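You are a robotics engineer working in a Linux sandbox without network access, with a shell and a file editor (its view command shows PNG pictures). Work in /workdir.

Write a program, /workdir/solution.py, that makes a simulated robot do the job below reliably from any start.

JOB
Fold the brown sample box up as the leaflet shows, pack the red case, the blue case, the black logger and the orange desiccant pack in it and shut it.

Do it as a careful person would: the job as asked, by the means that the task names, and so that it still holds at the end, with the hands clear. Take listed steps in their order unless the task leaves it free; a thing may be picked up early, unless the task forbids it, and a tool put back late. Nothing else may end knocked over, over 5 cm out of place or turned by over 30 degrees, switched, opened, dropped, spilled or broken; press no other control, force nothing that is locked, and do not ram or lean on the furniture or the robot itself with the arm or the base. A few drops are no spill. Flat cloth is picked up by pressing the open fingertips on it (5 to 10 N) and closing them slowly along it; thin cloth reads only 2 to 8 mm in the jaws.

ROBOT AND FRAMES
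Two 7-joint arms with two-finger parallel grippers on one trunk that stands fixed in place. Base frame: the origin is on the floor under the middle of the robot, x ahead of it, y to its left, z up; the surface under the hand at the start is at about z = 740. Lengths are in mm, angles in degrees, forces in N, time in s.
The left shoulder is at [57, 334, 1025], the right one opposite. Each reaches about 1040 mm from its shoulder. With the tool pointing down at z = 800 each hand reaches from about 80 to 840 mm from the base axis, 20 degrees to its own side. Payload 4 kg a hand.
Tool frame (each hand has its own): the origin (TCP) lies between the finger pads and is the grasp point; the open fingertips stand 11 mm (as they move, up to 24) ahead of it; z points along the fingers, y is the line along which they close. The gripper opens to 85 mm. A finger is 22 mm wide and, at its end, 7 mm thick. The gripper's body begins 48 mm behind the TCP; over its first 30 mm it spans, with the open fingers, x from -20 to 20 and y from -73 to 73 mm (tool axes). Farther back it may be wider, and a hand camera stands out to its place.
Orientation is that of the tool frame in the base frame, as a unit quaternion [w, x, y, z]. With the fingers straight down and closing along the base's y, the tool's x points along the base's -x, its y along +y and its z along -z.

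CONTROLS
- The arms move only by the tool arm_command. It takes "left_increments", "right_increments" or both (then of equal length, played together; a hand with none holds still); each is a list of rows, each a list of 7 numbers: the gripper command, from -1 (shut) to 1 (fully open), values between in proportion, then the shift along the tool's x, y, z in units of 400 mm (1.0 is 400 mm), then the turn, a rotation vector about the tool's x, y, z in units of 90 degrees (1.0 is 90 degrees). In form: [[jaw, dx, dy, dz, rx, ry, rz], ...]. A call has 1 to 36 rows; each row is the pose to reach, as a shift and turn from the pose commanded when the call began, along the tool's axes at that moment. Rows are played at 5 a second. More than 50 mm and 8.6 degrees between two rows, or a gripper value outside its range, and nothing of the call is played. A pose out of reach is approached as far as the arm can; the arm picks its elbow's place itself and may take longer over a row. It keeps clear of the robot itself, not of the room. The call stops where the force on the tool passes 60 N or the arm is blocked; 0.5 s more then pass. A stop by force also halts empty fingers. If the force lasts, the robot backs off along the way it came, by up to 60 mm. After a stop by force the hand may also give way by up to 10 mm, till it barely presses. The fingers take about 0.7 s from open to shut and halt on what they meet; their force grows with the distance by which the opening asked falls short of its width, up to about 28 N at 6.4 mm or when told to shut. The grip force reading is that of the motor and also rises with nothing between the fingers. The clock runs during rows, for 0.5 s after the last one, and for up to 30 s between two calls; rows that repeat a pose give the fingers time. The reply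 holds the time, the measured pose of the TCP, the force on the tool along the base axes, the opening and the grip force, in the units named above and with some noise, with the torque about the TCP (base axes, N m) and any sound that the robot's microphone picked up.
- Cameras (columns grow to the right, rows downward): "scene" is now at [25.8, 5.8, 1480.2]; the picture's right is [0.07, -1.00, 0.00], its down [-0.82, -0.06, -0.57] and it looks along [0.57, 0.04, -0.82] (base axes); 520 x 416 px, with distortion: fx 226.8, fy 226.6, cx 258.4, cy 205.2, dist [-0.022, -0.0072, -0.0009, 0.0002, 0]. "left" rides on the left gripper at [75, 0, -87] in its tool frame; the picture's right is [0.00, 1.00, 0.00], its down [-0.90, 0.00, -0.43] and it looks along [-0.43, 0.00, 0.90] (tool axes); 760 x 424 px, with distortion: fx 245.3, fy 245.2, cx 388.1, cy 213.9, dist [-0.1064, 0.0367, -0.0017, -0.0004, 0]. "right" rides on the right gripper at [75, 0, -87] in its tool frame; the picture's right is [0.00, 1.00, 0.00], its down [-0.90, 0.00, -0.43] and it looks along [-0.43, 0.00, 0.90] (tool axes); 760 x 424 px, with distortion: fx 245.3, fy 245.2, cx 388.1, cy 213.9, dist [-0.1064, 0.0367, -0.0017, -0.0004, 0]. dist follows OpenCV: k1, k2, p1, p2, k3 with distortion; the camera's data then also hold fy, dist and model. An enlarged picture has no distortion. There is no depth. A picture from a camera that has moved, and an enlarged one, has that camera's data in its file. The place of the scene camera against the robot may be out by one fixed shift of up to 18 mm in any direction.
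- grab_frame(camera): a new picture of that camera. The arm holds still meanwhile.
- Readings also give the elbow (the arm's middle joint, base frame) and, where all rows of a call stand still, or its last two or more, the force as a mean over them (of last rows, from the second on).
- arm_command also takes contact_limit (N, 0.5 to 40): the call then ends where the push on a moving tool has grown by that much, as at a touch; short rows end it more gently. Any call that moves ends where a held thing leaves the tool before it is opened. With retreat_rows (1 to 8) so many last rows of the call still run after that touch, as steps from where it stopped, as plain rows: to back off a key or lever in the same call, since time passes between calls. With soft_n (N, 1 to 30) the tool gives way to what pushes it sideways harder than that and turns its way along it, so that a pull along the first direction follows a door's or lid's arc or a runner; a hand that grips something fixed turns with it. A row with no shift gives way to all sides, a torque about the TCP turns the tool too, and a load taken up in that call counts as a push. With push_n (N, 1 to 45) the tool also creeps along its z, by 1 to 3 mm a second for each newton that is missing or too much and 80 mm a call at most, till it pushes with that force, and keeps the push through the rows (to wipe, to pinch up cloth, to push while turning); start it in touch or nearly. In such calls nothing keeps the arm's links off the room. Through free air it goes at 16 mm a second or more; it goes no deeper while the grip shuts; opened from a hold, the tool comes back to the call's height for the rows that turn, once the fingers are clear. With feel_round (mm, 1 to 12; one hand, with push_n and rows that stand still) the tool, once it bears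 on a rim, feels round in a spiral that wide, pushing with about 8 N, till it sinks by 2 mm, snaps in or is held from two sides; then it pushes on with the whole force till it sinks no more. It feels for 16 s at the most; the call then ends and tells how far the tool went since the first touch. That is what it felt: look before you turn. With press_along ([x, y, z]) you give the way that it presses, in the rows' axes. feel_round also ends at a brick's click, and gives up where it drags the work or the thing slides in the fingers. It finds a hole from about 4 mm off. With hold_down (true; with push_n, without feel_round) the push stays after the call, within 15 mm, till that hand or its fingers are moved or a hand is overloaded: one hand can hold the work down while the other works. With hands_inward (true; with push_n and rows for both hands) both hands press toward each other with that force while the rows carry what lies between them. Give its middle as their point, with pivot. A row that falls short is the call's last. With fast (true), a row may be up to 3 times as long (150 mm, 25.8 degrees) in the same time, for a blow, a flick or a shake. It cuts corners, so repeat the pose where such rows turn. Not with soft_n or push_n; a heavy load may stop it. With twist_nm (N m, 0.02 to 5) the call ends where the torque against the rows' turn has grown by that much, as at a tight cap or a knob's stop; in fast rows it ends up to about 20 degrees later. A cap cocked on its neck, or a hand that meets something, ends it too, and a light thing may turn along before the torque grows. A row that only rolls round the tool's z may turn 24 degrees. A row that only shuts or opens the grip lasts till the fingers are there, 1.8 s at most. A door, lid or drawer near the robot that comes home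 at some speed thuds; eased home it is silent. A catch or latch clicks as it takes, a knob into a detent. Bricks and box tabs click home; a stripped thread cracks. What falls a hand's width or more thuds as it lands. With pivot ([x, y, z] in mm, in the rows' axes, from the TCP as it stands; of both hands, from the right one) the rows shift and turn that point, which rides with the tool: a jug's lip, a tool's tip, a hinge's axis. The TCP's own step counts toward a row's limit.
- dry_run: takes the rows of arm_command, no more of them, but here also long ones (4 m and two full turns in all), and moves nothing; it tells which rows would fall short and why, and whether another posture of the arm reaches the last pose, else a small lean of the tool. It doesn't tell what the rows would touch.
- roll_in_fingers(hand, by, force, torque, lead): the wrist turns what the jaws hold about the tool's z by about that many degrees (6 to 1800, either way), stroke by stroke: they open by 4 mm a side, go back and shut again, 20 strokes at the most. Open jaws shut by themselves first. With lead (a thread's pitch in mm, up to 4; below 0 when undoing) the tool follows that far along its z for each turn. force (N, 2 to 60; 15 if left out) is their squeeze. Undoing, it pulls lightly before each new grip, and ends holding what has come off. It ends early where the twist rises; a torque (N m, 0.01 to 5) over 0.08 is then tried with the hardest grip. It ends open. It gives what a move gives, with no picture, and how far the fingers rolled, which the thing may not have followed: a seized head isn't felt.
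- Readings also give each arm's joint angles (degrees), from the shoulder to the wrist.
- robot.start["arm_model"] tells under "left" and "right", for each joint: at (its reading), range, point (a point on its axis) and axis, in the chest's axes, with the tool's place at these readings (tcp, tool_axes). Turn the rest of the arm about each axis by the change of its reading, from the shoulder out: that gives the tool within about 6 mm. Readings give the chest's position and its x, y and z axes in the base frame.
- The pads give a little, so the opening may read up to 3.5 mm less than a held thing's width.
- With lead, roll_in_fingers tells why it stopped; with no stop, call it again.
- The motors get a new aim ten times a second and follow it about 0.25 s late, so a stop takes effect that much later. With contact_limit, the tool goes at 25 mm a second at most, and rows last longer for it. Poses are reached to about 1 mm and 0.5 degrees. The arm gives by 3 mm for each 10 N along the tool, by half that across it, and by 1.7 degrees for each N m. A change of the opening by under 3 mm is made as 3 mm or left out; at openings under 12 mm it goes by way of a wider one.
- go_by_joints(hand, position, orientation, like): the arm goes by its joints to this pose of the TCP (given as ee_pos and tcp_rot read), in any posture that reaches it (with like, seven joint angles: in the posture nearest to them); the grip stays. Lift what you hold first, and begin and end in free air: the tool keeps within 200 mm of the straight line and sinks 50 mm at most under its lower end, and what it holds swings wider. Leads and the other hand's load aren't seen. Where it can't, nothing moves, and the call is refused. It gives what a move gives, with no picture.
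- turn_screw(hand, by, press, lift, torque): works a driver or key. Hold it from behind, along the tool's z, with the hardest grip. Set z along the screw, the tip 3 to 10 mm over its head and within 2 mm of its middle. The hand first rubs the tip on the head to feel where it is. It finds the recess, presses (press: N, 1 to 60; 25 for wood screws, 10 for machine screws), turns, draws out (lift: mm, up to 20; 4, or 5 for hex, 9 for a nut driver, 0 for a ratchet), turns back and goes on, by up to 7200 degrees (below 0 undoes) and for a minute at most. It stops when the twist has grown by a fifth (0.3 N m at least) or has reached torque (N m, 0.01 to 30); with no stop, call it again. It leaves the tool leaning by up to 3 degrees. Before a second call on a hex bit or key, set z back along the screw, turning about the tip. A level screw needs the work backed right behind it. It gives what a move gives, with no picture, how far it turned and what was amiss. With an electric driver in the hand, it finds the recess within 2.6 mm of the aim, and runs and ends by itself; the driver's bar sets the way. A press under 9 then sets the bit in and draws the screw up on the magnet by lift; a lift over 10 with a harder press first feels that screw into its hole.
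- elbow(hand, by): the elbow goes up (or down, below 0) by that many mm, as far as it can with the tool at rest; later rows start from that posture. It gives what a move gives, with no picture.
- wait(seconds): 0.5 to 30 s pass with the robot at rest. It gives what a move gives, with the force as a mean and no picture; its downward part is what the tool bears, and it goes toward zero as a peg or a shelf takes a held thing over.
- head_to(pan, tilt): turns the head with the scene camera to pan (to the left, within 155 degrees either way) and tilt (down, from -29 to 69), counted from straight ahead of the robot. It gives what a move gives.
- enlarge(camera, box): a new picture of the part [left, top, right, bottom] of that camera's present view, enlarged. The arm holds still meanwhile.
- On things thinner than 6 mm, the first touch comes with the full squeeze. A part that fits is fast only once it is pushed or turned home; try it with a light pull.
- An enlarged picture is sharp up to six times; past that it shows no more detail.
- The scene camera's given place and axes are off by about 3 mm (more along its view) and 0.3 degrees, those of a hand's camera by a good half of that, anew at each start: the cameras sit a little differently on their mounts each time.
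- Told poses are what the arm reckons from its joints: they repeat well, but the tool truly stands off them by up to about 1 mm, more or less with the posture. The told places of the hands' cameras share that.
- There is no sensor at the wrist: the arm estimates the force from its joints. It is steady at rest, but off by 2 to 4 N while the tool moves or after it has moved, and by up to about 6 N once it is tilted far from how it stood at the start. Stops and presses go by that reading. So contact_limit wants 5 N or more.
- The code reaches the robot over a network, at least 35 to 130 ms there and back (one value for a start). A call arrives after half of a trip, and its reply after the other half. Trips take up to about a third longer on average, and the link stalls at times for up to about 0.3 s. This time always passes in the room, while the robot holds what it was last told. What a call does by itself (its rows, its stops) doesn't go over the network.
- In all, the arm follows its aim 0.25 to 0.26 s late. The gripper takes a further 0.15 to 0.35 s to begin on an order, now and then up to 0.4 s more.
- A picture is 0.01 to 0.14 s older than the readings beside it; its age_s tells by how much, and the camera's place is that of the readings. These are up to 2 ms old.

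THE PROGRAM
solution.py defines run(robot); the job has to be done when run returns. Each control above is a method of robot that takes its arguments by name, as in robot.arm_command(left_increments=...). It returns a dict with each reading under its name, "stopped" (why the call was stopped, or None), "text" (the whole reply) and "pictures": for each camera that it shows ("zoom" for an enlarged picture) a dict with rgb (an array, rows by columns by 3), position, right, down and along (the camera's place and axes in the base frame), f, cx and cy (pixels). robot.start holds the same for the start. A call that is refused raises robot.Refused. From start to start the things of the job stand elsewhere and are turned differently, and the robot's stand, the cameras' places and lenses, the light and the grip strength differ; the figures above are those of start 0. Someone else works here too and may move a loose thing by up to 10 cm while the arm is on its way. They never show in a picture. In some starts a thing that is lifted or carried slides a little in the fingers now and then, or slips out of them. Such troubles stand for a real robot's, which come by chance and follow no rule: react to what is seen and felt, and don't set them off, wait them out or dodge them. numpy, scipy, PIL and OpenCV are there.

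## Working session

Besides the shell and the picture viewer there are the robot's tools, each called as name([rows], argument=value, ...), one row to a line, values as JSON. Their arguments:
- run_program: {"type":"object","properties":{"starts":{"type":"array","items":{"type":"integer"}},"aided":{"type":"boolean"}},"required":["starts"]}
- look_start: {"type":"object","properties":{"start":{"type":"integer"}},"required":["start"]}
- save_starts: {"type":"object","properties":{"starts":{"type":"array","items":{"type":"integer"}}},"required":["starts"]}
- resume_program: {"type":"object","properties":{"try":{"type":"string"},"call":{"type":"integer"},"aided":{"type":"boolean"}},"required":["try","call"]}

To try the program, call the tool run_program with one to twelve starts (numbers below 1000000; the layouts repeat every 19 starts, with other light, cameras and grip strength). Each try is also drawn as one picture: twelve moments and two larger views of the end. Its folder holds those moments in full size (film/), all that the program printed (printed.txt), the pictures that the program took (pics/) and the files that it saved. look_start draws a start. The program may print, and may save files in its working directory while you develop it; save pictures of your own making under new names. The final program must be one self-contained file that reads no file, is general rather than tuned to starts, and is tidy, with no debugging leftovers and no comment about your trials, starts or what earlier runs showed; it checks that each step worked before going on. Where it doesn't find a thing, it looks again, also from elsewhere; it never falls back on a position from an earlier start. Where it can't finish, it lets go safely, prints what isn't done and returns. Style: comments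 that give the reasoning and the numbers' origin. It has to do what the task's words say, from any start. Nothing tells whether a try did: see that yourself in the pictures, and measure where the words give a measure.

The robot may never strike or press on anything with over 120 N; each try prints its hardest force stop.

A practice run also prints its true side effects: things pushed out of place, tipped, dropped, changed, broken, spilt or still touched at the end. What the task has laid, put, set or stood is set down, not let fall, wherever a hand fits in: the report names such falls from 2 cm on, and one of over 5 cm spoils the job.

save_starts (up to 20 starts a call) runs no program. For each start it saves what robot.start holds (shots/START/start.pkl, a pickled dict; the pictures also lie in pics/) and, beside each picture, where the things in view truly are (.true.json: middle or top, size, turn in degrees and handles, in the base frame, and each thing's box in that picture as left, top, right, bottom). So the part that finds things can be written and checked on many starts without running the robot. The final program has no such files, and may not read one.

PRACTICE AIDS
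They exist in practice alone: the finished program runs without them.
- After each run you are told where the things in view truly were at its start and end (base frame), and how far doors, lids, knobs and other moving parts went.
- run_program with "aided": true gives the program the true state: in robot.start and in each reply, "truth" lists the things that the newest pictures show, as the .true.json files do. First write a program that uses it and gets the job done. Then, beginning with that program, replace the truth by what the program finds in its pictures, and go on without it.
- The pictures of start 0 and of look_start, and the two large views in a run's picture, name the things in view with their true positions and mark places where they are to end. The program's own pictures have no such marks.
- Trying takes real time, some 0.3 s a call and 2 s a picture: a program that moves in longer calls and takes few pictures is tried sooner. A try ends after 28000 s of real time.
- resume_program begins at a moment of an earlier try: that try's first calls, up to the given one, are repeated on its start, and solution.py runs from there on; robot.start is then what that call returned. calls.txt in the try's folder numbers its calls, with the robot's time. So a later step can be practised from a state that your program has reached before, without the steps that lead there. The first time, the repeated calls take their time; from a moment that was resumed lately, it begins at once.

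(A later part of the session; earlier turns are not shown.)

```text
truly, at the start (base frame, mm): brown sample box middle [402.0, -173.0, 741.0], turned 157.0 degrees; red case middle [420.0, 85.0, 755.0], turned -64.0 degrees; brown sample box inside top [401.0, -174.0, 743.0], turned 157.0 degrees; blue case middle [486.0, 114.0, 755.0], turned -71.0 degrees; black logger middle [552.0, 142.0, 754.0], turned -65.0 degrees; orange desiccant pack middle [618.0, 171.0, 755.0], turned -69.0 degrees; brown sample box left side middle [508.0, -219.0, 741.0], turned to 0.0 degrees (shut 90.0, open 0.0); brown sample box left front ear middle [551.0, -120.0, 741.0], turned to -0.0 degrees (shut 90.0, open 0.0); manifold y valve middle [582.0, 379.0, 785.0], turned 90.0 degrees; brown sample box front wall middle [444.0, -76.0, 741.0], turned to -0.0 degrees (shut 90.0, open 0.0); brown sample box wall top middle [455.0, -51.0, 741.0], turned to -0.0 degrees (shut 90.0, open 0.0); leaflet middle [754.0, -249.0, 873.0], turned -92.0 degrees; brown sample box inner wall middle [465.0, -26.0, 741.0], turned to -0.0 degrees (shut 90.0, open 0.0); goods board middle [519.0, 128.0, 743.0], turned -67.0 degrees; brown sample box left back ear middle [466.0, -315.0, 741.0], turned to 0.0 degrees (shut 90.0, open 0.0); manifold y valve middle [582.0, 451.0, 785.0], turned 90.0 degrees
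truly, at the end (base frame, mm): brown sample box middle [413.0, -143.0, 741.0], turned 179.0 degrees; brown sample box wall top middle [414.0, -65.0, 789.0], turned to 92.3 degrees (shut 90.0, open 0.0); goods board middle [519.0, 128.0, 743.0], turned -67.0 degrees; brown sample box back wall middle [412.0, -226.0, 766.0], turned to 87.4 degrees (shut 90.0, open 0.0); brown sample box front wall middle [414.0, -62.0, 766.0], turned to 89.4 degrees (shut 90.0, open 0.0); brown sample box inner wall middle [414.0, -69.0, 766.0], turned to 86.8 degrees (shut 90.0, open 0.0); brown sample box right back ear middle [347.0, -221.0, 766.0], turned to 89.4 degrees (shut 90.0, open 0.0); brown sample box lid flap middle [414.0, -73.0, 769.0], turned to 86.7 degrees (shut 90.0, open 0.0); brown sample box right front ear middle [351.0, -64.0, 766.0], turned to 89.6 degrees (shut 90.0, open 0.0); brown sample box lid middle [413.0, -150.0, 789.0], turned to 92.9 degrees (shut 90.0, open 0.0); brown sample box left lid wing middle [498.0, -149.0, 771.0], turned to 95.3 degrees (shut 90.0, open 0.0); brown sample box right lid wing middle [327.0, -146.0, 771.0], turned to 95.1 degrees (shut 90.0, open 0.0); brown sample box left side middle [504.0, -145.0, 766.0], turned to 89.5 degrees (shut 90.0, open 0.0); brown sample box right side middle [321.0, -142.0, 766.0], turned to 89.5 degrees (shut 90.0, open 0.0); manifold y valve middle [582.0, 379.0, 785.0], turned 90.0 degrees; leaflet middle [754.0, -249.0, 873.0], turned -92.0 degrees
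truly, parts that move: brown sample box left side turns from 90 (shut) to 0 (open) degrees: 0 at the start, 0 to 147.1 on the way, 89.5 at the end; brown sample box left front ear turns from 90 (shut) to 0 (open) degrees: -0 at the start, -29.4 to 145.5 on the way, 89.6 at the end; brown sample box front wall turns from 90 (shut) to 0 (open) degrees: -0 at the start, -0.2 to 90.6 on the way, 89.4 at the end; brown sample box wall top turns from 90 (shut) to 0 (open) degrees: -0 at the start, -1.9 to 94.6 on the way, 92.3 at the end; brown sample box inner wall turns from 90 (shut) to 0 (open) degrees: -0 at the start, -0 to 124.2 on the way, 86.8 at the end; brown sample box left back ear turns from 90 (shut) to 0 (open) degrees: 0 at the start, -29.4 to 144.6 on the way, 89.4 at the end; brown sample box back wall turns from 90 (shut) to 0 (open) degrees: -0 at the start, -1.2 to 90.5 on the way, 87.4 at the end; brown sample box lid flap turns from 90 (shut) to 0 (open) degrees: 0 at the start, -3.4 to 101.7 on the way, 86.7 at the end
The box is folded, packed and shut.

start 1931: the program ran to its end; ended at 911 s after 524 calls; force stops 0; side effects: none; picture: runs/090_start1931/film.png
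truly, at the start (base frame, mm): brown sample box middle [501.0, -159.0, 741.0], turned 163.0 degrees; red case middle [341.0, 157.0, 755.0], turned -63.0 degrees; brown sample box inside top [500.0, -160.0, 743.0], turned 163.0 degrees; blue case middle [407.0, 186.0, 755.0], turned -70.0 degrees; black logger middle [473.0, 214.0, 754.0], turned -64.0 degrees; orange desiccant pack middle [539.0, 243.0, 755.0], turned -68.0 degrees; manifold y valve middle [582.0, 429.0, 785.0], turned 90.0 degrees; manifold y valve middle [582.0, 501.0, 785.0], turned 90.0 degrees; manifold y valve middle [682.0, 429.0, 785.0], turned 90.0 degrees; brown sample box front wall middle [532.0, -58.0, 741.0], turned to -0.0 degrees (shut 90.0, open 0.0); brown sample box wall top middle [540.0, -32.0, 741.0], turned to -0.0 degrees (shut 90.0, open 0.0); brown sample box inner wall middle [548.0, -6.0, 741.0], turned to 0.0 degrees (shut 90.0, open 0.0); manifold y valve middle [682.0, 501.0, 785.0], turned 90.0 degrees; valve board middle [635.0, 465.0, 751.0], turned -90.0 degrees; brown sample box left front ear middle [643.0, -90.0, 741.0], turned to -0.0 degrees (shut 90.0, open 0.0); brown sample box left side middle [611.0, -193.0, 741.0], turned to 0.0 degrees (shut 90.0, open 0.0)
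truly, at the end (base frame, mm): brown sample box middle [436.0, -128.0, 741.0], turned 179.0 degrees; goods board middle [440.0, 200.0, 743.0], turned -66.0 degrees; brown sample box wall top middle [437.0, -49.0, 789.0], turned to 92.2 degrees (shut 90.0, open 0.0); brown sample box back wall middle [436.0, -211.0, 766.0], turned to 87.5 degrees (shut 90.0, open 0.0); brown sample box front wall middle [437.0, -46.0, 766.0], turned to 89.4 degrees (shut 90.0, open 0.0); brown sample box inner wall middle [437.0, -53.0, 766.0], turned to 87.1 degrees (shut 90.0, open 0.0); brown sample box lid flap middle [437.0, -58.0, 765.0], turned to 85.3 degrees (shut 90.0, open 0.0); brown sample box right front ear middle [375.0, -49.0, 766.0], turned to 89.6 degrees (shut 90.0, open 0.0); brown sample box lid middle [436.0, -135.0, 787.0], turned to 94.2 degrees (shut 90.0, open 0.0); brown sample box left lid wing middle [522.0, -133.0, 769.0], turned to 94.1 degrees (shut 90.0, open 0.0); brown sample box right lid wing middle [351.0, -132.0, 769.0], turned to 94.1 degrees (shut 90.0, open 0.0); brown sample box left side middle [528.0, -129.0, 766.0], turned to 89.5 degrees (shut 90.0, open 0.0); brown sample box right side middle [345.0, -127.0, 766.0], turned to 89.5 degrees (shut 90.0, open 0.0); manifold y valve middle [582.0, 429.0, 785.0], turned 90.0 degrees; manifold y valve middle [682.0, 429.0, 785.0], turned 90.0 degrees; leaflet middle [790.0, -153.0, 873.0], turned -107.0 degrees
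truly, parts that move: brown sample box front wall turns from 90 (shut) to 0 (open) degrees: -0 at the start, -0.2 to 90.6 on the way, 89.4 at the end; brown sample box wall top turns from 90 (shut) to 0 (open) degrees: -0 at the start, -3.3 to 95.1 on the way, 92.2 at the end; brown sample box inner wall turns from 90 (shut) to 0 (open) degrees: 0 at the start, 0 to 126.2 on the way, 87.1 at the end; brown sample box left front ear turns from 90 (shut) to 0 (open) degrees: -0 at the start, -27.9 to 147 on the way, 89.6 at the end; brown sample box left side turns from 90 (shut) to 0 (open) degrees: 0 at the start, 0 to 146.6 on the way, 89.5 at the end; brown sample box right front ear turns from 90 (shut) to 0 (open) degrees: -0 at the start, -52.2 to 145.9 on the way, 89.6 at the end; brown sample box right side turns from 90 (shut) to 0 (open) degrees: 0 at the start, 0 to 152.8 on the way, 89.5 at the end; brown sample box back wall turns from 90 (shut) to 0 (open) degrees: -0 at the start, -2 to 90.5 on the way, 87.5 at the end
The box is folded, packed and shut.

start 1932: the program ran to its end; ended at 914 s after 512 calls; force stops 0; side effects: none; picture: runs/090_start1932/film.png
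truly, at the start (base frame, mm): brown sample box middle [459.0, -264.0, 741.0], turned 164.0 degrees; red case middle [383.0, 113.0, 755.0], turned -98.0 degrees; brown sample box inside top [459.0, -266.0, 743.0], turned 164.0 degrees; blue case middle [454.0, 100.0, 755.0], turned -105.0 degrees; black logger middle [524.0, 86.0, 754.0], turned -99.0 degrees; orange desiccant pack middle [595.0, 73.0, 755.0], turned -103.0 degrees; brown sample box left side middle [571.0, -296.0, 741.0], turned to 0.0 degrees (shut 90.0, open 0.0); brown sample box back wall middle [430.0, -366.0, 741.0], turned to -0.0 degrees (shut 90.0, open 0.0); brown sample box left back ear middle [541.0, -397.0, 741.0], turned to 0.0 degrees (shut 90.0, open 0.0); goods board middle [489.0, 93.0, 743.0], turned -101.0 degrees; leaflet middle [725.0, -255.0, 873.0], turned -95.0 degrees; brown sample box front wall middle [488.0, -162.0, 741.0], turned to -0.0 degrees (shut 90.0, open 0.0); brown sample box left front ear middle [600.0, -193.0, 741.0], turned to -0.0 degrees (shut 90.0, open 0.0); brown sample box right side middle [348.0, -232.0, 741.0], turned to 0.0 degrees (shut 90.0, open 0.0); brown sample box wall top middle [496.0, -136.0, 741.0], turned to -0.0 degrees (shut 90.0, open 0.0); brown sample box right back ear middle [319.0, -333.0, 741.0], turned to 0.0 degrees (shut 90.0, open 0.0)
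truly, at the end (base frame, mm): brown sample box middle [412.0, -146.0, 741.0], turned -180.0 degrees; goods board middle [489.0, 93.0, 743.0], turned -101.0 degrees; brown sample box wall top middle [412.0, -67.0, 789.0], turned to 92.3 degrees (shut 90.0, open 0.0); brown sample box back wall middle [412.0, -229.0, 766.0], turned to 87.4 degrees (shut 90.0, open 0.0); brown sample box front wall middle [412.0, -64.0, 766.0], turned to 89.4 degrees (shut 90.0, open 0.0); brown sample box inner wall middle [412.0, -71.0, 766.0], turned to 86.9 degrees (shut 90.0, open 0.0); brown sample box right back ear middle [347.0, -224.0, 766.0], turned to 89.4 degrees (shut 90.0, open 0.0); brown sample box lid flap middle [412.0, -76.0, 769.0], turned to 86.7 degrees (shut 90.0, open 0.0); brown sample box right front ear middle [349.0, -67.0, 766.0], turned to 89.6 degrees (shut 90.0, open 0.0); brown sample box lid middle [412.0, -153.0, 789.0], turned to 92.9 degrees (shut 90.0, open 0.0); brown sample box left lid wing middle [498.0, -150.0, 771.0], turned to 92.8 degrees (shut 90.0, open 0.0); brown sample box right lid wing middle [326.0, -150.0, 771.0], turned to 94.4 degrees (shut 90.0, open 0.0); brown sample box left side middle [504.0, -146.0, 766.0], turned to 89.5 degrees (shut 90.0, open 0.0); brown sample box right side middle [320.0, -146.0, 766.0], turned to 89.5 degrees (shut 90.0, open 0.0); manifold y valve middle [582.0, 329.0, 785.0], turned 90.0 degrees; leaflet middle [725.0, -255.0, 873.0], turned -95.0 degrees
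truly, parts that move: brown sample box left side turns from 90 (shut) to 0 (open) degrees: 0 at the start, 0 to 146.7 on the way, 89.5 at the end; brown sample box back wall turns from 90 (shut) to 0 (open) degrees: -0 at the start, -1.5 to 90.5 on the way, 87.4 at the end; brown sample box left back ear turns from 90 (shut) to 0 (open) degrees: 0 at the start, -27.9 to 145.6 on the way, 89.4 at the end; brown sample box front wall turns from 90 (shut) to 0 (open) degrees: -0 at the start, -0.2 to 90.6 on the way, 89.4 at the end; brown sample box left front ear turns from 90 (shut) to 0 (open) degrees: -0 at the start, -27.9 to 147 on the way, 89.6 at the end; brown sample box right side turns from 90 (shut) to 0 (open) degrees: 0 at the start, 0 to 151.4 on the way, 89.5 at the end; brown sample box wall top turns from 90 (shut) to 0 (open) degrees: -0 at the start, -3.2 to 95 on the way, 92.3 at the end; brown sample box right back ear turns from 90 (shut) to 0 (open) degrees: 0 at the start, -47.1 to 140.4 on the way, 89.4 at the end
The box is folded, packed and shut.

start 1933: the program ran to its end; ended at 903 s after 494 calls; force stops 0; side effects: none; picture: runs/090_start1933/film.png
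truly, at the start (base frame, mm): brown sample box middle [461.0, -169.0, 741.0], turned 179.0 degrees; red case middle [357.0, 148.0, 755.0], turned -78.0 degrees; brown sample box inside top [461.0, -171.0, 743.0], turned 179.0 degrees; blue case middle [428.0, 159.0, 755.0], turned -85.0 degrees; black logger middle [499.0, 169.0, 754.0], turned -79.0 degrees; orange desiccant pack middle [571.0, 180.0, 755.0], turned -83.0 degrees; goods board middle [464.0, 164.0, 743.0], turned -81.0 degrees; brown sample box back wall middle [459.0, -275.0, 741.0], turned to -0.0 degrees (shut 90.0, open 0.0); brown sample box left back ear middle [575.0, -276.0, 741.0], turned to 0.0 degrees (shut 90.0, open 0.0); brown sample box left side middle [576.0, -171.0, 741.0], turned to 0.0 degrees (shut 90.0, open 0.0); leaflet middle [721.0, -207.0, 873.0], turned -87.0 degrees; brown sample box lid middle [458.0, -376.0, 741.0], turned to 0.0 degrees (shut 90.0, open 0.0); brown sample box right back ear middle [344.0, -273.0, 741.0], turned to 0.0 degrees (shut 90.0, open 0.0); brown sample box right side middle [345.0, -168.0, 741.0], turned to 0.0 degrees (shut 90.0, open 0.0); manifold y valve middle [582.0, 429.0, 785.0], turned 90.0 degrees; brown sample box left lid wing middle [563.0, -380.0, 741.0], turned to 0.0 degrees (shut 90.0, open 0.0)
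truly, at the end (base frame, mm): brown sample box middle [416.0, -146.0, 741.0], turned 179.0 degrees; goods board middle [464.0, 164.0, 743.0], turned -81.0 degrees; brown sample box wall top middle [418.0, -68.0, 789.0], turned to 92.6 degrees (shut 90.0, open 0.0); brown sample box back wall middle [415.0, -229.0, 766.0], turned to 87.5 degrees (shut 90.0, open 0.0); brown sample box front wall middle [418.0, -64.0, 766.0], turned to 89.4 degrees (shut 90.0, open 0.0); brown sample box inner wall middle [418.0, -72.0, 766.0], turned to 86.6 degrees (shut 90.0, open 0.0); brown sample box right back ear middle [350.0, -224.0, 766.0], turned to 89.4 degrees (shut 90.0, open 0.0); brown sample box lid flap middle [417.0, -76.0, 767.0], turned to 86.0 degrees (shut 90.0, open 0.0); brown sample box right front ear middle [355.0, -67.0, 766.0], turned to 89.6 degrees (shut 90.0, open 0.0); brown sample box lid middle [416.0, -153.0, 788.0], turned to 93.6 degrees (shut 90.0, open 0.0); brown sample box left lid wing middle [502.0, -152.0, 770.0], turned to 94.5 degrees (shut 90.0, open 0.0); brown sample box right lid wing middle [330.0, -149.0, 770.0], turned to 93.6 degrees (shut 90.0, open 0.0); brown sample box left side middle [508.0, -148.0, 766.0], turned to 89.5 degrees (shut 90.0, open 0.0); brown sample box right side middle [325.0, -145.0, 766.0], turned to 89.7 degrees (shut 90.0, open 0.0); leaflet middle [721.0, -207.0, 873.0], turned -87.0 degrees; manifold y valve middle [582.0, 429.0, 785.0], turned 90.0 degrees
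truly, parts that move: brown sample box back wall turns from 90 (shut) to 0 (open) degrees: -0 at the start, -2 to 90.5 on the way, 87.5 at the end; brown sample box left back ear turns from 90 (shut) to 0 (open) degrees: 0 at the start, -26.7 to 146.5 on the way, 89.4 at the end; brown sample box left side turns from 90 (shut) to 0 (open) degrees: 0 at the start, 0 to 145.8 on the way, 89.5 at the end; brown sample box lid turns from 90 (shut) to 0 (open) degrees: 0 at the start, -0.3 to 93.6 on the way, 93.6 at the end; brown sample box right back ear turns from 90 (shut) to 0 (open) degrees: 0 at the start, -65.2 to 143.8 on the way, 89.4 at the end; brown sample box right side turns from 90 (shut) to 0 (open) degrees: 0 at the start, 0 to 156.7 on the way, 89.7 at the end; brown sample box left lid wing turns from 90 (shut) to 0 (open) degrees: 0 at the start, 0 to 160.1 on the way, 94.5 at the end; brown sample box front wall turns from 90 (shut) to 0 (open) degrees: -0 at the start, -0.2 to 90.6 on the way, 89.4 at the end
The box is folded, packed and shut.

start 1934: the program ran to its end; ended at 985 s after 539 calls; force stops 0; side effects: none; picture: runs/090_start1934/film.png
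truly, at the start (base frame, mm): brown sample box middle [358.0, -205.0, 741.0], turned 172.0 degrees; red case middle [588.0, 73.0, 755.0], turned 97.0 degrees; brown sample box inside top [358.0, -206.0, 743.0], turned 172.0 degrees; blue case middle [516.0, 68.0, 755.0], turned 90.0 degrees; black logger middle [445.0, 64.0, 754.0], turned 96.0 degrees; orange desiccant pack middle [373.0, 59.0, 755.0], turned 92.0 degrees; manifold y valve middle [532.0, 329.0, 785.0], turned 90.0 degrees; leaflet middle [656.0, -283.0, 873.0], turned -104.0 degrees; manifold y valve middle [632.0, 329.0, 785.0], turned 90.0 degrees; manifold y valve middle [532.0, 401.0, 785.0], turned 90.0 degrees; brown sample box left side middle [473.0, -220.0, 741.0], turned to 0.0 degrees (shut 90.0, open 0.0); brown sample box left back ear middle [458.0, -325.0, 741.0], turned to 0.0 degrees (shut 90.0, open 0.0); manifold y valve middle [632.0, 401.0, 785.0], turned 90.0 degrees; goods board middle [480.0, 66.0, 743.0], turned 94.0 degrees; valve board middle [585.0, 365.0, 751.0], turned -90.0 degrees; brown sample box left front ear middle [487.0, -114.0, 741.0], turned to -0.0 degrees (shut 90.0, open 0.0)
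truly, at the end (base frame, mm): brown sample box middle [334.0, -178.0, 741.0], turned 180.0 degrees; brown sample box wall top middle [334.0, -99.0, 789.0], turned to 92.4 degrees (shut 90.0, open 0.0); brown sample box back wall middle [334.0, -260.0, 766.0], turned to 87.4 degrees (shut 90.0, open 0.0); brown sample box front wall middle [334.0, -96.0, 766.0], turned to 89.4 degrees (shut 90.0, open 0.0); brown sample box right back ear middle [269.0, -256.0, 766.0], turned to 89.4 degrees (shut 90.0, open 0.0); brown sample box inner wall middle [334.0, -103.0, 766.0], turned to 86.8 degrees (shut 90.0, open 0.0); brown sample box lid flap middle [334.0, -107.0, 770.0], turned to 86.9 degrees (shut 90.0, open 0.0); goods board middle [480.0, 66.0, 743.0], turned 94.0 degrees; brown sample box right front ear middle [272.0, -99.0, 766.0], turned to 89.6 degrees (shut 90.0, open 0.0); brown sample box lid middle [334.0, -185.0, 789.0], turned to 92.7 degrees (shut 90.0, open 0.0); brown sample box left lid wing middle [419.0, -182.0, 771.0], turned to 94.7 degrees (shut 90.0, open 0.0); brown sample box right lid wing middle [249.0, -181.0, 771.0], turned to 94.8 degrees (shut 90.0, open 0.0); brown sample box left side middle [426.0, -178.0, 766.0], turned to 89.5 degrees (shut 90.0, open 0.0); brown sample box right side middle [242.0, -177.0, 766.0], turned to 89.5 degrees (shut 90.0, open 0.0); manifold y valve middle [532.0, 329.0, 785.0], turned 90.0 degrees; leaflet middle [656.0, -283.0, 873.0], turned -104.0 degrees
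truly, parts that move: brown sample box left side turns from 90 (shut) to 0 (open) degrees: 0 at the start, 0 to 146.5 on the way, 89.5 at the end; brown sample box left back ear turns from 90 (shut) to 0 (open) degrees: 0 at the start, -27.9 to 145.9 on the way, 89.4 at the end; brown sample box left front ear turns from 90 (shut) to 0 (open) degrees: -0 at the start, -27.9 to 147.5 on the way, 89.6 at the end; brown sample box back wall turns from 90 (shut) to 0 (open) degrees: -0 at the start, -1.2 to 90.5 on the way, 87.4 at the end; brown sample box left lid wing turns from 90 (shut) to 0 (open) degrees: 0 at the start, 0 to 160.3 on the way, 94.7 at the end; brown sample box lid flap turns from 90 (shut) to 0 (open) degrees: 0 at the start, -1.9 to 99.1 on the way, 86.9 at the end; brown sample box lid turns from 90 (shut) to 0 (open) degrees: 0 at the start, -0.3 to 92.7 on the way, 92.7 at the end; brown sample box right lid wing turns from 90 (shut) to 0 (open) degrees: 0 at the start, 0 to 160.5 on the way, 94.8 at the end
packing the blue case: the blue case slipped out of the fingers
The box is folded, packed and shut.

start 1935: the program ran to its end; ended at 822 s after 434 calls; force stops 0; side effects: none; picture: runs/090_start1935/film.png
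truly, at the start (base frame, mm): brown sample box middle [501.0, -171.0, 741.0], turned 179.0 degrees; red case middle [456.0, 88.0, 755.0], turned -88.0 degrees; brown sample box inside top [501.0, -173.0, 743.0], turned 179.0 degrees; blue case middle [528.0, 87.0, 755.0], turned -95.0 degrees; black logger middle [600.0, 86.0, 754.0], turned -89.0 degrees; orange desiccant pack middle [672.0, 85.0, 755.0], turned -93.0 degrees; brown sample box back wall middle [499.0, -277.0, 741.0], turned to -0.0 degrees (shut 90.0, open 0.0); goods board middle [564.0, 86.0, 743.0], turned -91.0 degrees; brown sample box right side middle [385.0, -169.0, 741.0], turned to 0.0 degrees (shut 90.0, open 0.0); brown sample box left side middle [617.0, -174.0, 741.0], turned to 0.0 degrees (shut 90.0, open 0.0); brown sample box right back ear middle [383.0, -274.0, 741.0], turned to 0.0 degrees (shut 90.0, open 0.0); brown sample box left back ear middle [614.0, -279.0, 741.0], turned to 0.0 degrees (shut 90.0, open 0.0); brown sample box front wall middle [503.0, -65.0, 741.0], turned to -0.0 degrees (shut 90.0, open 0.0); brown sample box lid middle [497.0, -377.0, 741.0], turned to 0.0 degrees (shut 90.0, open 0.0); brown sample box wall top middle [504.0, -38.0, 741.0], turned to -0.0 degrees (shut 90.0, open 0.0); brown sample box inner wall middle [504.0, -11.0, 741.0], turned to 0.0 degrees (shut 90.0, open 0.0)
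truly, at the end (base frame, mm): brown sample box middle [406.0, -145.0, 741.0], turned -179.0 degrees; red case middle [456.0, 88.0, 755.0], turned -88.0 degrees; brown sample box inside top [406.0, -146.0, 743.0], turned -179.0 degrees; blue case middle [528.0, 87.0, 755.0], turned -95.0 degrees; black logger middle [600.0, 86.0, 754.0], turned -89.0 degrees; orange desiccant pack middle [672.0, 85.0, 755.0], turned -93.0 degrees; brown sample box lid flap middle [411.0, -403.0, 861.0], turned to 51.9 degrees (shut 90.0, open 0.0); brown sample box lid middle [409.0, -335.0, 802.0], turned to 4.0 degrees (shut 90.0, open 0.0); brown sample box right lid wing middle [324.0, -330.0, 820.0], turned to 95.0 degrees (shut 90.0, open 0.0); brown sample box left lid wing middle [494.0, -327.0, 820.0], turned to 95.5 degrees (shut 90.0, open 0.0); brown sample box back wall middle [408.0, -248.0, 752.0], turned to 26.7 degrees (shut 90.0, open 0.0); brown sample box right back ear middle [342.0, -227.0, 766.0], turned to 83.4 degrees (shut 90.0, open 0.0); brown sample box left back ear middle [472.0, -224.0, 766.0], turned to 85.5 degrees (shut 90.0, open 0.0); brown sample box right side middle [314.0, -146.0, 766.0], turned to 89.5 degrees (shut 90.0, open 0.0); brown sample box left side middle [498.0, -143.0, 766.0], turned to 89.5 degrees (shut 90.0, open 0.0); brown sample box wall top middle [404.0, -66.0, 789.0], turned to 92.5 degrees (shut 90.0, open 0.0)
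truly, parts that move: brown sample box back wall turns from 90 (shut) to 0 (open) degrees: -0 at the start, -1.6 to 74.9 on the way, 26.7 at the end; brown sample box right side turns from 90 (shut) to 0 (open) degrees: 0 at the start, 0 to 151.6 on the way, 89.5 at the end; brown sample box left side turns from 90 (shut) to 0 (open) degrees: 0 at the start, 0 to 146.7 on the way, 89.5 at the end; brown sample box right back ear turns from 90 (shut) to 0 (open) degrees: 0 at the start, -47.8 to 141 on the way, 83.4 at the end; brown sample box left back ear turns from 90 (shut) to 0 (open) degrees: 0 at the start, -27.9 to 145.8 on the way, 85.5 at the end; brown sample box front wall turns from 90 (shut) to 0 (open) degrees: -0 at the start, -0.2 to 90.6 on the way, 89.4 at the end; brown sample box lid turns from 90 (shut) to 0 (open) degrees: 0 at the start, -0.3 to 19.6 on the way, 4 at the end; brown sample box wall top turns from 90 (shut) to 0 (open) degrees: -0 at the start, -3.1 to 95 on the way, 92.5 at the end
Could not fold the lid's near wing: folding the near wing did not work.
Could not fold the lid's near wing: folding the near wing did not work.
Not done: fold the lid's near wing; let the lid up; pack the goods; shut the lid.

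start 1936: the program ran to its end; ended at 916 s after 502 calls; force stops 0; side effects: none; picture: runs/090_start1936/film.png
truly, at the start (base frame, mm): brown sample box middle [381.0, -164.0, 741.0], turned -169.0 degrees; red case middle [271.0, 187.0, 755.0], turned -80.0 degrees; brown sample box inside top [381.0, -166.0, 743.0], turned -169.0 degrees; blue case middle [342.0, 195.0, 755.0], turned -87.0 degrees; black logger middle [414.0, 203.0, 754.0], turned -81.0 degrees; orange desiccant pack middle [485.0, 212.0, 755.0], turned -85.0 degrees; leaflet middle [669.0, -165.0, 873.0], turned -86.0 degrees; brown sample box left side middle [494.0, -143.0, 741.0], turned to 0.0 degrees (shut 90.0, open 0.0); manifold y valve middle [532.0, 429.0, 785.0], turned 90.0 degrees; brown sample box left back ear middle [514.0, -246.0, 741.0], turned to 0.0 degrees (shut 90.0, open 0.0); brown sample box left front ear middle [474.0, -37.0, 741.0], turned to -0.0 degrees (shut 90.0, open 0.0); manifold y valve middle [632.0, 429.0, 785.0], turned 90.0 degrees; manifold y valve middle [532.0, 501.0, 785.0], turned 90.0 degrees; brown sample box back wall middle [401.0, -268.0, 741.0], turned to -0.0 degrees (shut 90.0, open 0.0); manifold y valve middle [632.0, 501.0, 785.0], turned 90.0 degrees; brown sample box front wall middle [361.0, -60.0, 741.0], turned to -0.0 degrees (shut 90.0, open 0.0)
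truly, at the end (base frame, mm): brown sample box middle [397.0, -145.0, 741.0], turned 179.0 degrees; goods board middle [378.0, 199.0, 743.0], turned -83.0 degrees; brown sample box wall top middle [398.0, -67.0, 789.0], turned to 92.4 degrees (shut 90.0, open 0.0); brown sample box back wall middle [396.0, -228.0, 766.0], turned to 87.4 degrees (shut 90.0, open 0.0); brown sample box front wall middle [398.0, -64.0, 766.0], turned to 89.4 degrees (shut 90.0, open 0.0); brown sample box inner wall middle [398.0, -71.0, 766.0], turned to 86.7 degrees (shut 90.0, open 0.0); brown sample box lid flap middle [398.0, -75.0, 770.0], turned to 86.9 degrees (shut 90.0, open 0.0); brown sample box right back ear middle [332.0, -223.0, 766.0], turned to 89.4 degrees (shut 90.0, open 0.0); brown sample box right front ear middle [335.0, -66.0, 766.0], turned to 89.6 degrees (shut 90.0, open 0.0); brown sample box lid middle [397.0, -153.0, 789.0], turned to 92.6 degrees (shut 90.0, open 0.0); brown sample box left lid wing middle [482.0, -150.0, 771.0], turned to 94.8 degrees (shut 90.0, open 0.0); brown sample box right lid wing middle [311.0, -149.0, 771.0], turned to 94.1 degrees (shut 90.0, open 0.0); brown sample box left side middle [489.0, -146.0, 766.0], turned to 89.5 degrees (shut 90.0, open 0.0); brown sample box right side middle [305.0, -144.0, 766.0], turned to 89.6 degrees (shut 90.0, open 0.0); leaflet middle [669.0, -165.0, 873.0], turned -86.0 degrees; manifold y valve middle [532.0, 429.0, 785.0], turned 90.0 degrees
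truly, parts that move: brown sample box left side turns from 90 (shut) to 0 (open) degrees: 0 at the start, 0 to 147.2 on the way, 89.5 at the end; brown sample box left back ear turns from 90 (shut) to 0 (open) degrees: 0 at the start, -29.7 to 146.9 on the way, 89.4 at the end; brown sample box left front ear turns from 90 (shut) to 0 (open) degrees: -0 at the start, -29.7 to 145.3 on the way, 89.6 at the end; brown sample box back wall turns from 90 (shut) to 0 (open) degrees: -0 at the start, -1.5 to 90.5 on the way, 87.4 at the end; brown sample box front wall turns from 90 (shut) to 0 (open) degrees: -0 at the start, -0.2 to 90.6 on the way, 89.4 at the end; brown sample box left lid wing turns from 90 (shut) to 0 (open) degrees: 0 at the start, 0 to 160.4 on the way, 94.8 at the end; brown sample box lid flap turns from 90 (shut) to 0 (open) degrees: 0 at the start, -3.4 to 100.6 on the way, 86.9 at the end; brown sample box right lid wing turns from 90 (shut) to 0 (open) degrees: 0 at the start, 0 to 159 on the way, 94.1 at the end
The box is folded, packed and shut.

start 1937: the program ran to its end; ended at 937 s after 552 calls; force stops 1, the hardest at 60 N; side effects: none; picture: runs/090_start1937/film.png
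truly, at the start (base frame, mm): brown sample box middle [479.0, -130.0, 741.0], turned 176.0 degrees; red case middle [416.0, 157.0, 755.0], turned -92.0 degrees; brown sample box inside top [479.0, -132.0, 743.0], turned 176.0 degrees; blue case middle [487.0, 151.0, 755.0], turned -99.0 degrees; black logger middle [559.0, 144.0, 754.0], turned -93.0 degrees; orange desiccant pack middle [631.0, 138.0, 755.0], turned -97.0 degrees; brown sample box back wall middle [471.0, -236.0, 741.0], turned to -0.0 degrees (shut 90.0, open 0.0); brown sample box left back ear middle [586.0, -244.0, 741.0], turned to 0.0 degrees (shut 90.0, open 0.0); manifold y valve middle [582.0, 429.0, 785.0], turned 90.0 degrees; brown sample box lid middle [463.0, -336.0, 741.0], turned to 0.0 degrees (shut 90.0, open 0.0); brown sample box right back ear middle [356.0, -226.0, 741.0], turned to 0.0 degrees (shut 90.0, open 0.0); brown sample box left lid wing middle [568.0, -347.0, 741.0], turned to 0.0 degrees (shut 90.0, open 0.0); brown sample box left side middle [594.0, -139.0, 741.0], turned to 0.0 degrees (shut 90.0, open 0.0); goods board middle [523.0, 148.0, 743.0], turned -95.0 degrees; brown sample box right lid wing middle [358.0, -331.0, 741.0], turned to 0.0 degrees (shut 90.0, open 0.0); brown sample box right side middle [363.0, -121.0, 741.0], turned to 0.0 degrees (shut 90.0, open 0.0)
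truly, at the end (base frame, mm): brown sample box middle [448.0, -115.0, 741.0], turned 179.0 degrees; goods board middle [523.0, 148.0, 743.0], turned -95.0 degrees; brown sample box wall top middle [450.0, -37.0, 789.0], turned to 92.4 degrees (shut 90.0, open 0.0); brown sample box back wall middle [446.0, -198.0, 766.0], turned to 87.5 degrees (shut 90.0, open 0.0); brown sample box front wall middle [450.0, -34.0, 766.0], turned to 89.4 degrees (shut 90.0, open 0.0); brown sample box right back ear middle [382.0, -192.0, 766.0], turned to 89.4 degrees (shut 90.0, open 0.0); brown sample box inner wall middle [450.0, -41.0, 766.0], turned to 86.7 degrees (shut 90.0, open 0.0); brown sample box lid flap middle [450.0, -45.0, 767.0], turned to 86.1 degrees (shut 90.0, open 0.0); brown sample box right front ear middle [388.0, -35.0, 766.0], turned to 89.6 degrees (shut 90.0, open 0.0); brown sample box lid middle [448.0, -122.0, 788.0], turned to 93.5 degrees (shut 90.0, open 0.0); brown sample box left lid wing middle [534.0, -122.0, 770.0], turned to 94.5 degrees (shut 90.0, open 0.0); brown sample box right lid wing middle [363.0, -118.0, 770.0], turned to 95.6 degrees (shut 90.0, open 0.0); brown sample box left side middle [540.0, -118.0, 766.0], turned to 89.5 degrees (shut 90.0, open 0.0); brown sample box right side middle [357.0, -113.0, 766.0], turned to 89.6 degrees (shut 90.0, open 0.0); manifold y valve middle [582.0, 429.0, 785.0], turned 90.0 degrees; leaflet middle [774.0, -179.0, 873.0], turned -94.0 degrees
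truly, parts that move: brown sample box back wall turns from 90 (shut) to 0 (open) degrees: -0 at the start, -2.2 to 90.5 on the way, 87.5 at the end; brown sample box left back ear turns from 90 (shut) to 0 (open) degrees: 0 at the start, -23.6 to 147.6 on the way, 89.4 at the end; brown sample box lid turns from 90 (shut) to 0 (open) degrees: 0 at the start, -0.2 to 93.5 on the way, 93.5 at the end; brown sample box right back ear turns from 90 (shut) to 0 (open) degrees: 0 at the start, -63.4 to 143.4 on the way, 89.4 at the end; brown sample box left lid wing turns from 90 (shut) to 0 (open) degrees: 0 at the start, 0 to 159.8 on the way, 94.5 at the end; brown sample box left side turns from 90 (shut) to 0 (open) degrees: 0 at the start, 0 to 144.6 on the way, 89.5 at the end; brown sample box right lid wing turns from 90 (shut) to 0 (open) degrees: 0 at the start, 0 to 161.7 on the way, 95.6 at the end; brown sample box right side turns from 90 (shut) to 0 (open) degrees: 0 at the start, 0 to 156.1 on the way, 89.6 at the end
folding the near side: the left hand was stopped: stopped in row 11 (right hand): the force on the tool passed its limit at 60 N (the readings are from after the stop); the commanded pose is now the measured one
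The box is folded, packed and shut.

start 1938: the program ran to its end; ended at 920 s after 515 calls; force stops 0; side effects: none; picture: runs/090_start1938/film.png
truly, at the start (base frame, mm): brown sample box middle [483.0, -78.0, 741.0], turned 161.0 degrees; red case middle [706.0, 182.0, 755.0], turned 55.0 degrees; brown sample box inside top [482.0, -80.0, 743.0], turned 161.0 degrees; blue case middle [649.0, 226.0, 755.0], turned 48.0 degrees; black logger middle [592.0, 270.0, 754.0], turned 54.0 degrees; orange desiccant pack middle [536.0, 314.0, 755.0], turned 50.0 degrees; manifold y valve middle [632.0, 479.0, 785.0], turned 90.0 degrees; manifold y valve middle [632.0, 551.0, 785.0], turned 90.0 degrees; manifold y valve middle [732.0, 479.0, 785.0], turned 90.0 degrees; manifold y valve middle [732.0, 551.0, 785.0], turned 90.0 degrees; valve board middle [685.0, 515.0, 751.0], turned -90.0 degrees; brown sample box left side middle [592.0, -116.0, 741.0], turned to 0.0 degrees (shut 90.0, open 0.0); leaflet middle [735.0, -175.0, 873.0], turned -96.0 degrees; brown sample box left back ear middle [557.0, -215.0, 741.0], turned to 0.0 degrees (shut 90.0, open 0.0); brown sample box back wall middle [448.0, -178.0, 741.0], turned to -0.0 degrees (shut 90.0, open 0.0); brown sample box front wall middle [518.0, 22.0, 741.0], turned to -0.0 degrees (shut 90.0, open 0.0)
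truly, at the end (base frame, mm): brown sample box middle [428.0, -132.0, 741.0], turned 179.0 degrees; brown sample box wall top middle [430.0, -53.0, 789.0], turned to 92.6 degrees (shut 90.0, open 0.0); brown sample box back wall middle [427.0, -214.0, 766.0], turned to 87.4 degrees (shut 90.0, open 0.0); brown sample box front wall middle [430.0, -50.0, 766.0], turned to 89.4 degrees (shut 90.0, open 0.0); brown sample box inner wall middle [430.0, -57.0, 766.0], turned to 86.5 degrees (shut 90.0, open 0.0); brown sample box lid flap middle [430.0, -61.0, 769.0], turned to 86.6 degrees (shut 90.0, open 0.0); brown sample box right front ear middle [368.0, -52.0, 766.0], turned to 89.6 degrees (shut 90.0, open 0.0); brown sample box lid middle [428.0, -139.0, 789.0], turned to 93.0 degrees (shut 90.0, open 0.0); brown sample box left lid wing middle [514.0, -138.0, 770.0], turned to 94.8 degrees (shut 90.0, open 0.0); brown sample box right lid wing middle [343.0, -134.0, 770.0], turned to 94.1 degrees (shut 90.0, open 0.0); goods board middle [621.0, 248.0, 743.0], turned 52.0 degrees; brown sample box left side middle [520.0, -134.0, 766.0], turned to 89.5 degrees (shut 90.0, open 0.0); brown sample box right side middle [337.0, -130.0, 766.0], turned to 89.7 degrees (shut 90.0, open 0.0); leaflet middle [735.0, -175.0, 873.0], turned -96.0 degrees; manifold y valve middle [632.0, 479.0, 785.0], turned 90.0 degrees
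truly, parts that move: brown sample box left side turns from 90 (shut) to 0 (open) degrees: 0 at the start, 0 to 146.6 on the way, 89.5 at the end; brown sample box left back ear turns from 90 (shut) to 0 (open) degrees: 0 at the start, -27.9 to 145.3 on the way, 89.4 at the end; brown sample box back wall turns from 90 (shut) to 0 (open) degrees: -0 at the start, -1.8 to 90.5 on the way, 87.4 at the end; brown sample box front wall turns from 90 (shut) to 0 (open) degrees: -0 at the start, -0.2 to 90.7 on the way, 89.4 at the end; brown sample box left front ear turns from 90 (shut) to 0 (open) degrees: -0 at the start, -27.9 to 144.5 on the way, 89.6 at the end; brown sample box wall top turns from 90 (shut) to 0 (open) degrees: -0 at the start, -1.9 to 95 on the way, 92.6 at the end; brown sample box right side turns from 90 (shut) to 0 (open) degrees: 0 at the start, 0 to 156.4 on the way, 89.7 at the end; brown sample box lid turns from 90 (shut) to 0 (open) degrees: 0 at the start, -0.2 to 93 on the way, 93 at the end
The box is folded, packed and shut.

start 1939: the program ran to its end; ended at 983 s after 568 calls; force stops 1, the hardest at 60 N; side effects: none; picture: runs/090_start1939/film.png
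truly, at the start (base frame, mm): brown sample box middle [504.0, -157.0, 741.0], turned -179.0 degrees; red case middle [476.0, 166.0, 755.0], turned -88.0 degrees; brown sample box inside top [504.0, -159.0, 743.0], turned -179.0 degrees; blue case middle [548.0, 165.0, 755.0], turned -95.0 degrees; black logger middle [620.0, 164.0, 754.0], turned -89.0 degrees; orange desiccant pack middle [692.0, 164.0, 755.0], turned -93.0 degrees; goods board middle [584.0, 165.0, 743.0], turned -91.0 degrees; brown sample box front wall middle [501.0, -52.0, 741.0], turned to -0.0 degrees (shut 90.0, open 0.0); brown sample box right front ear middle [385.0, -53.0, 741.0], turned to -0.0 degrees (shut 90.0, open 0.0); brown sample box right side middle [388.0, -160.0, 741.0], turned to 0.0 degrees (shut 90.0, open 0.0); brown sample box wall top middle [500.0, -24.0, 741.0], turned to -0.0 degrees (shut 90.0, open 0.0); brown sample box inner wall middle [500.0, 3.0, 741.0], turned to -0.0 degrees (shut 90.0, open 0.0); manifold y valve middle [632.0, 429.0, 785.0], turned 90.0 degrees; brown sample box back wall middle [506.0, -263.0, 741.0], turned to -0.0 degrees (shut 90.0, open 0.0); brown sample box left front ear middle [616.0, -47.0, 741.0], turned to -0.0 degrees (shut 90.0, open 0.0); brown sample box right back ear middle [391.0, -266.0, 741.0], turned to 0.0 degrees (shut 90.0, open 0.0)
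truly, at the end (base frame, mm): brown sample box middle [446.0, -131.0, 741.0], turned 179.0 degrees; brown sample box wall top middle [448.0, -53.0, 789.0], turned to 92.7 degrees (shut 90.0, open 0.0); brown sample box back wall middle [444.0, -214.0, 766.0], turned to 87.5 degrees (shut 90.0, open 0.0); brown sample box front wall middle [448.0, -50.0, 766.0], turned to 89.4 degrees (shut 90.0, open 0.0); brown sample box inner wall middle [448.0, -57.0, 766.0], turned to 86.5 degrees (shut 90.0, open 0.0); goods board middle [584.0, 165.0, 743.0], turned -91.0 degrees; brown sample box lid flap middle [447.0, -61.0, 764.0], turned to 85.1 degrees (shut 90.0, open 0.0); brown sample box right front ear middle [385.0, -52.0, 766.0], turned to 89.6 degrees (shut 90.0, open 0.0); brown sample box lid middle [446.0, -138.0, 787.0], turned to 94.5 degrees (shut 90.0, open 0.0); brown sample box left lid wing middle [531.0, -138.0, 768.0], turned to 94.1 degrees (shut 90.0, open 0.0); brown sample box right lid wing middle [360.0, -134.0, 768.0], turned to 94.1 degrees (shut 90.0, open 0.0); brown sample box left side middle [538.0, -133.0, 766.0], turned to 89.6 degrees (shut 90.0, open 0.0); brown sample box right side middle [354.0, -129.0, 766.0], turned to 89.6 degrees (shut 90.0, open 0.0); manifold y valve middle [632.0, 429.0, 785.0], turned 90.0 degrees; leaflet middle [776.0, -190.0, 873.0], turned -101.0 degrees; manifold y valve middle [732.0, 429.0, 785.0], turned 90.0 degrees
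truly, parts that move: brown sample box front wall turns from 90 (shut) to 0 (open) degrees: -0 at the start, -0.2 to 90.6 on the way, 89.4 at the end; brown sample box right front ear turns from 90 (shut) to 0 (open) degrees: -0 at the start, -51.8 to 145.5 on the way, 89.6 at the end; brown sample box right side turns from 90 (shut) to 0 (open) degrees: 0 at the start, 0 to 152.7 on the way, 89.6 at the end; brown sample box wall top turns from 90 (shut) to 0 (open) degrees: -0 at the start, -3.2 to 95 on the way, 92.7 at the end; brown sample box inner wall turns from 90 (shut) to 0 (open) degrees: -0 at the start, -0 to 124.1 on the way, 86.5 at the end; brown sample box back wall turns from 90 (shut) to 0 (open) degrees: -0 at the start, -1.7 to 90.5 on the way, 87.5 at the end; brown sample box left front ear turns from 90 (shut) to 0 (open) degrees: -0 at the start, -27.9 to 145.8 on the way, 89.6 at the end; brown sample box right back ear turns from 90 (shut) to 0 (open) degrees: 0 at the start, -51.7 to 143.1 on the way, 89.4 at the end
folding the near side: the left hand was stopped: stopped in row 1 (right hand): the force on the tool passed its limit at 60 N (the readings are from after the stop); the commanded pose is now the measured one
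packing the red case: the red case does not go down into its place
packing the black logger: the jaws missed the black logger
The box is folded, packed and shut.
```

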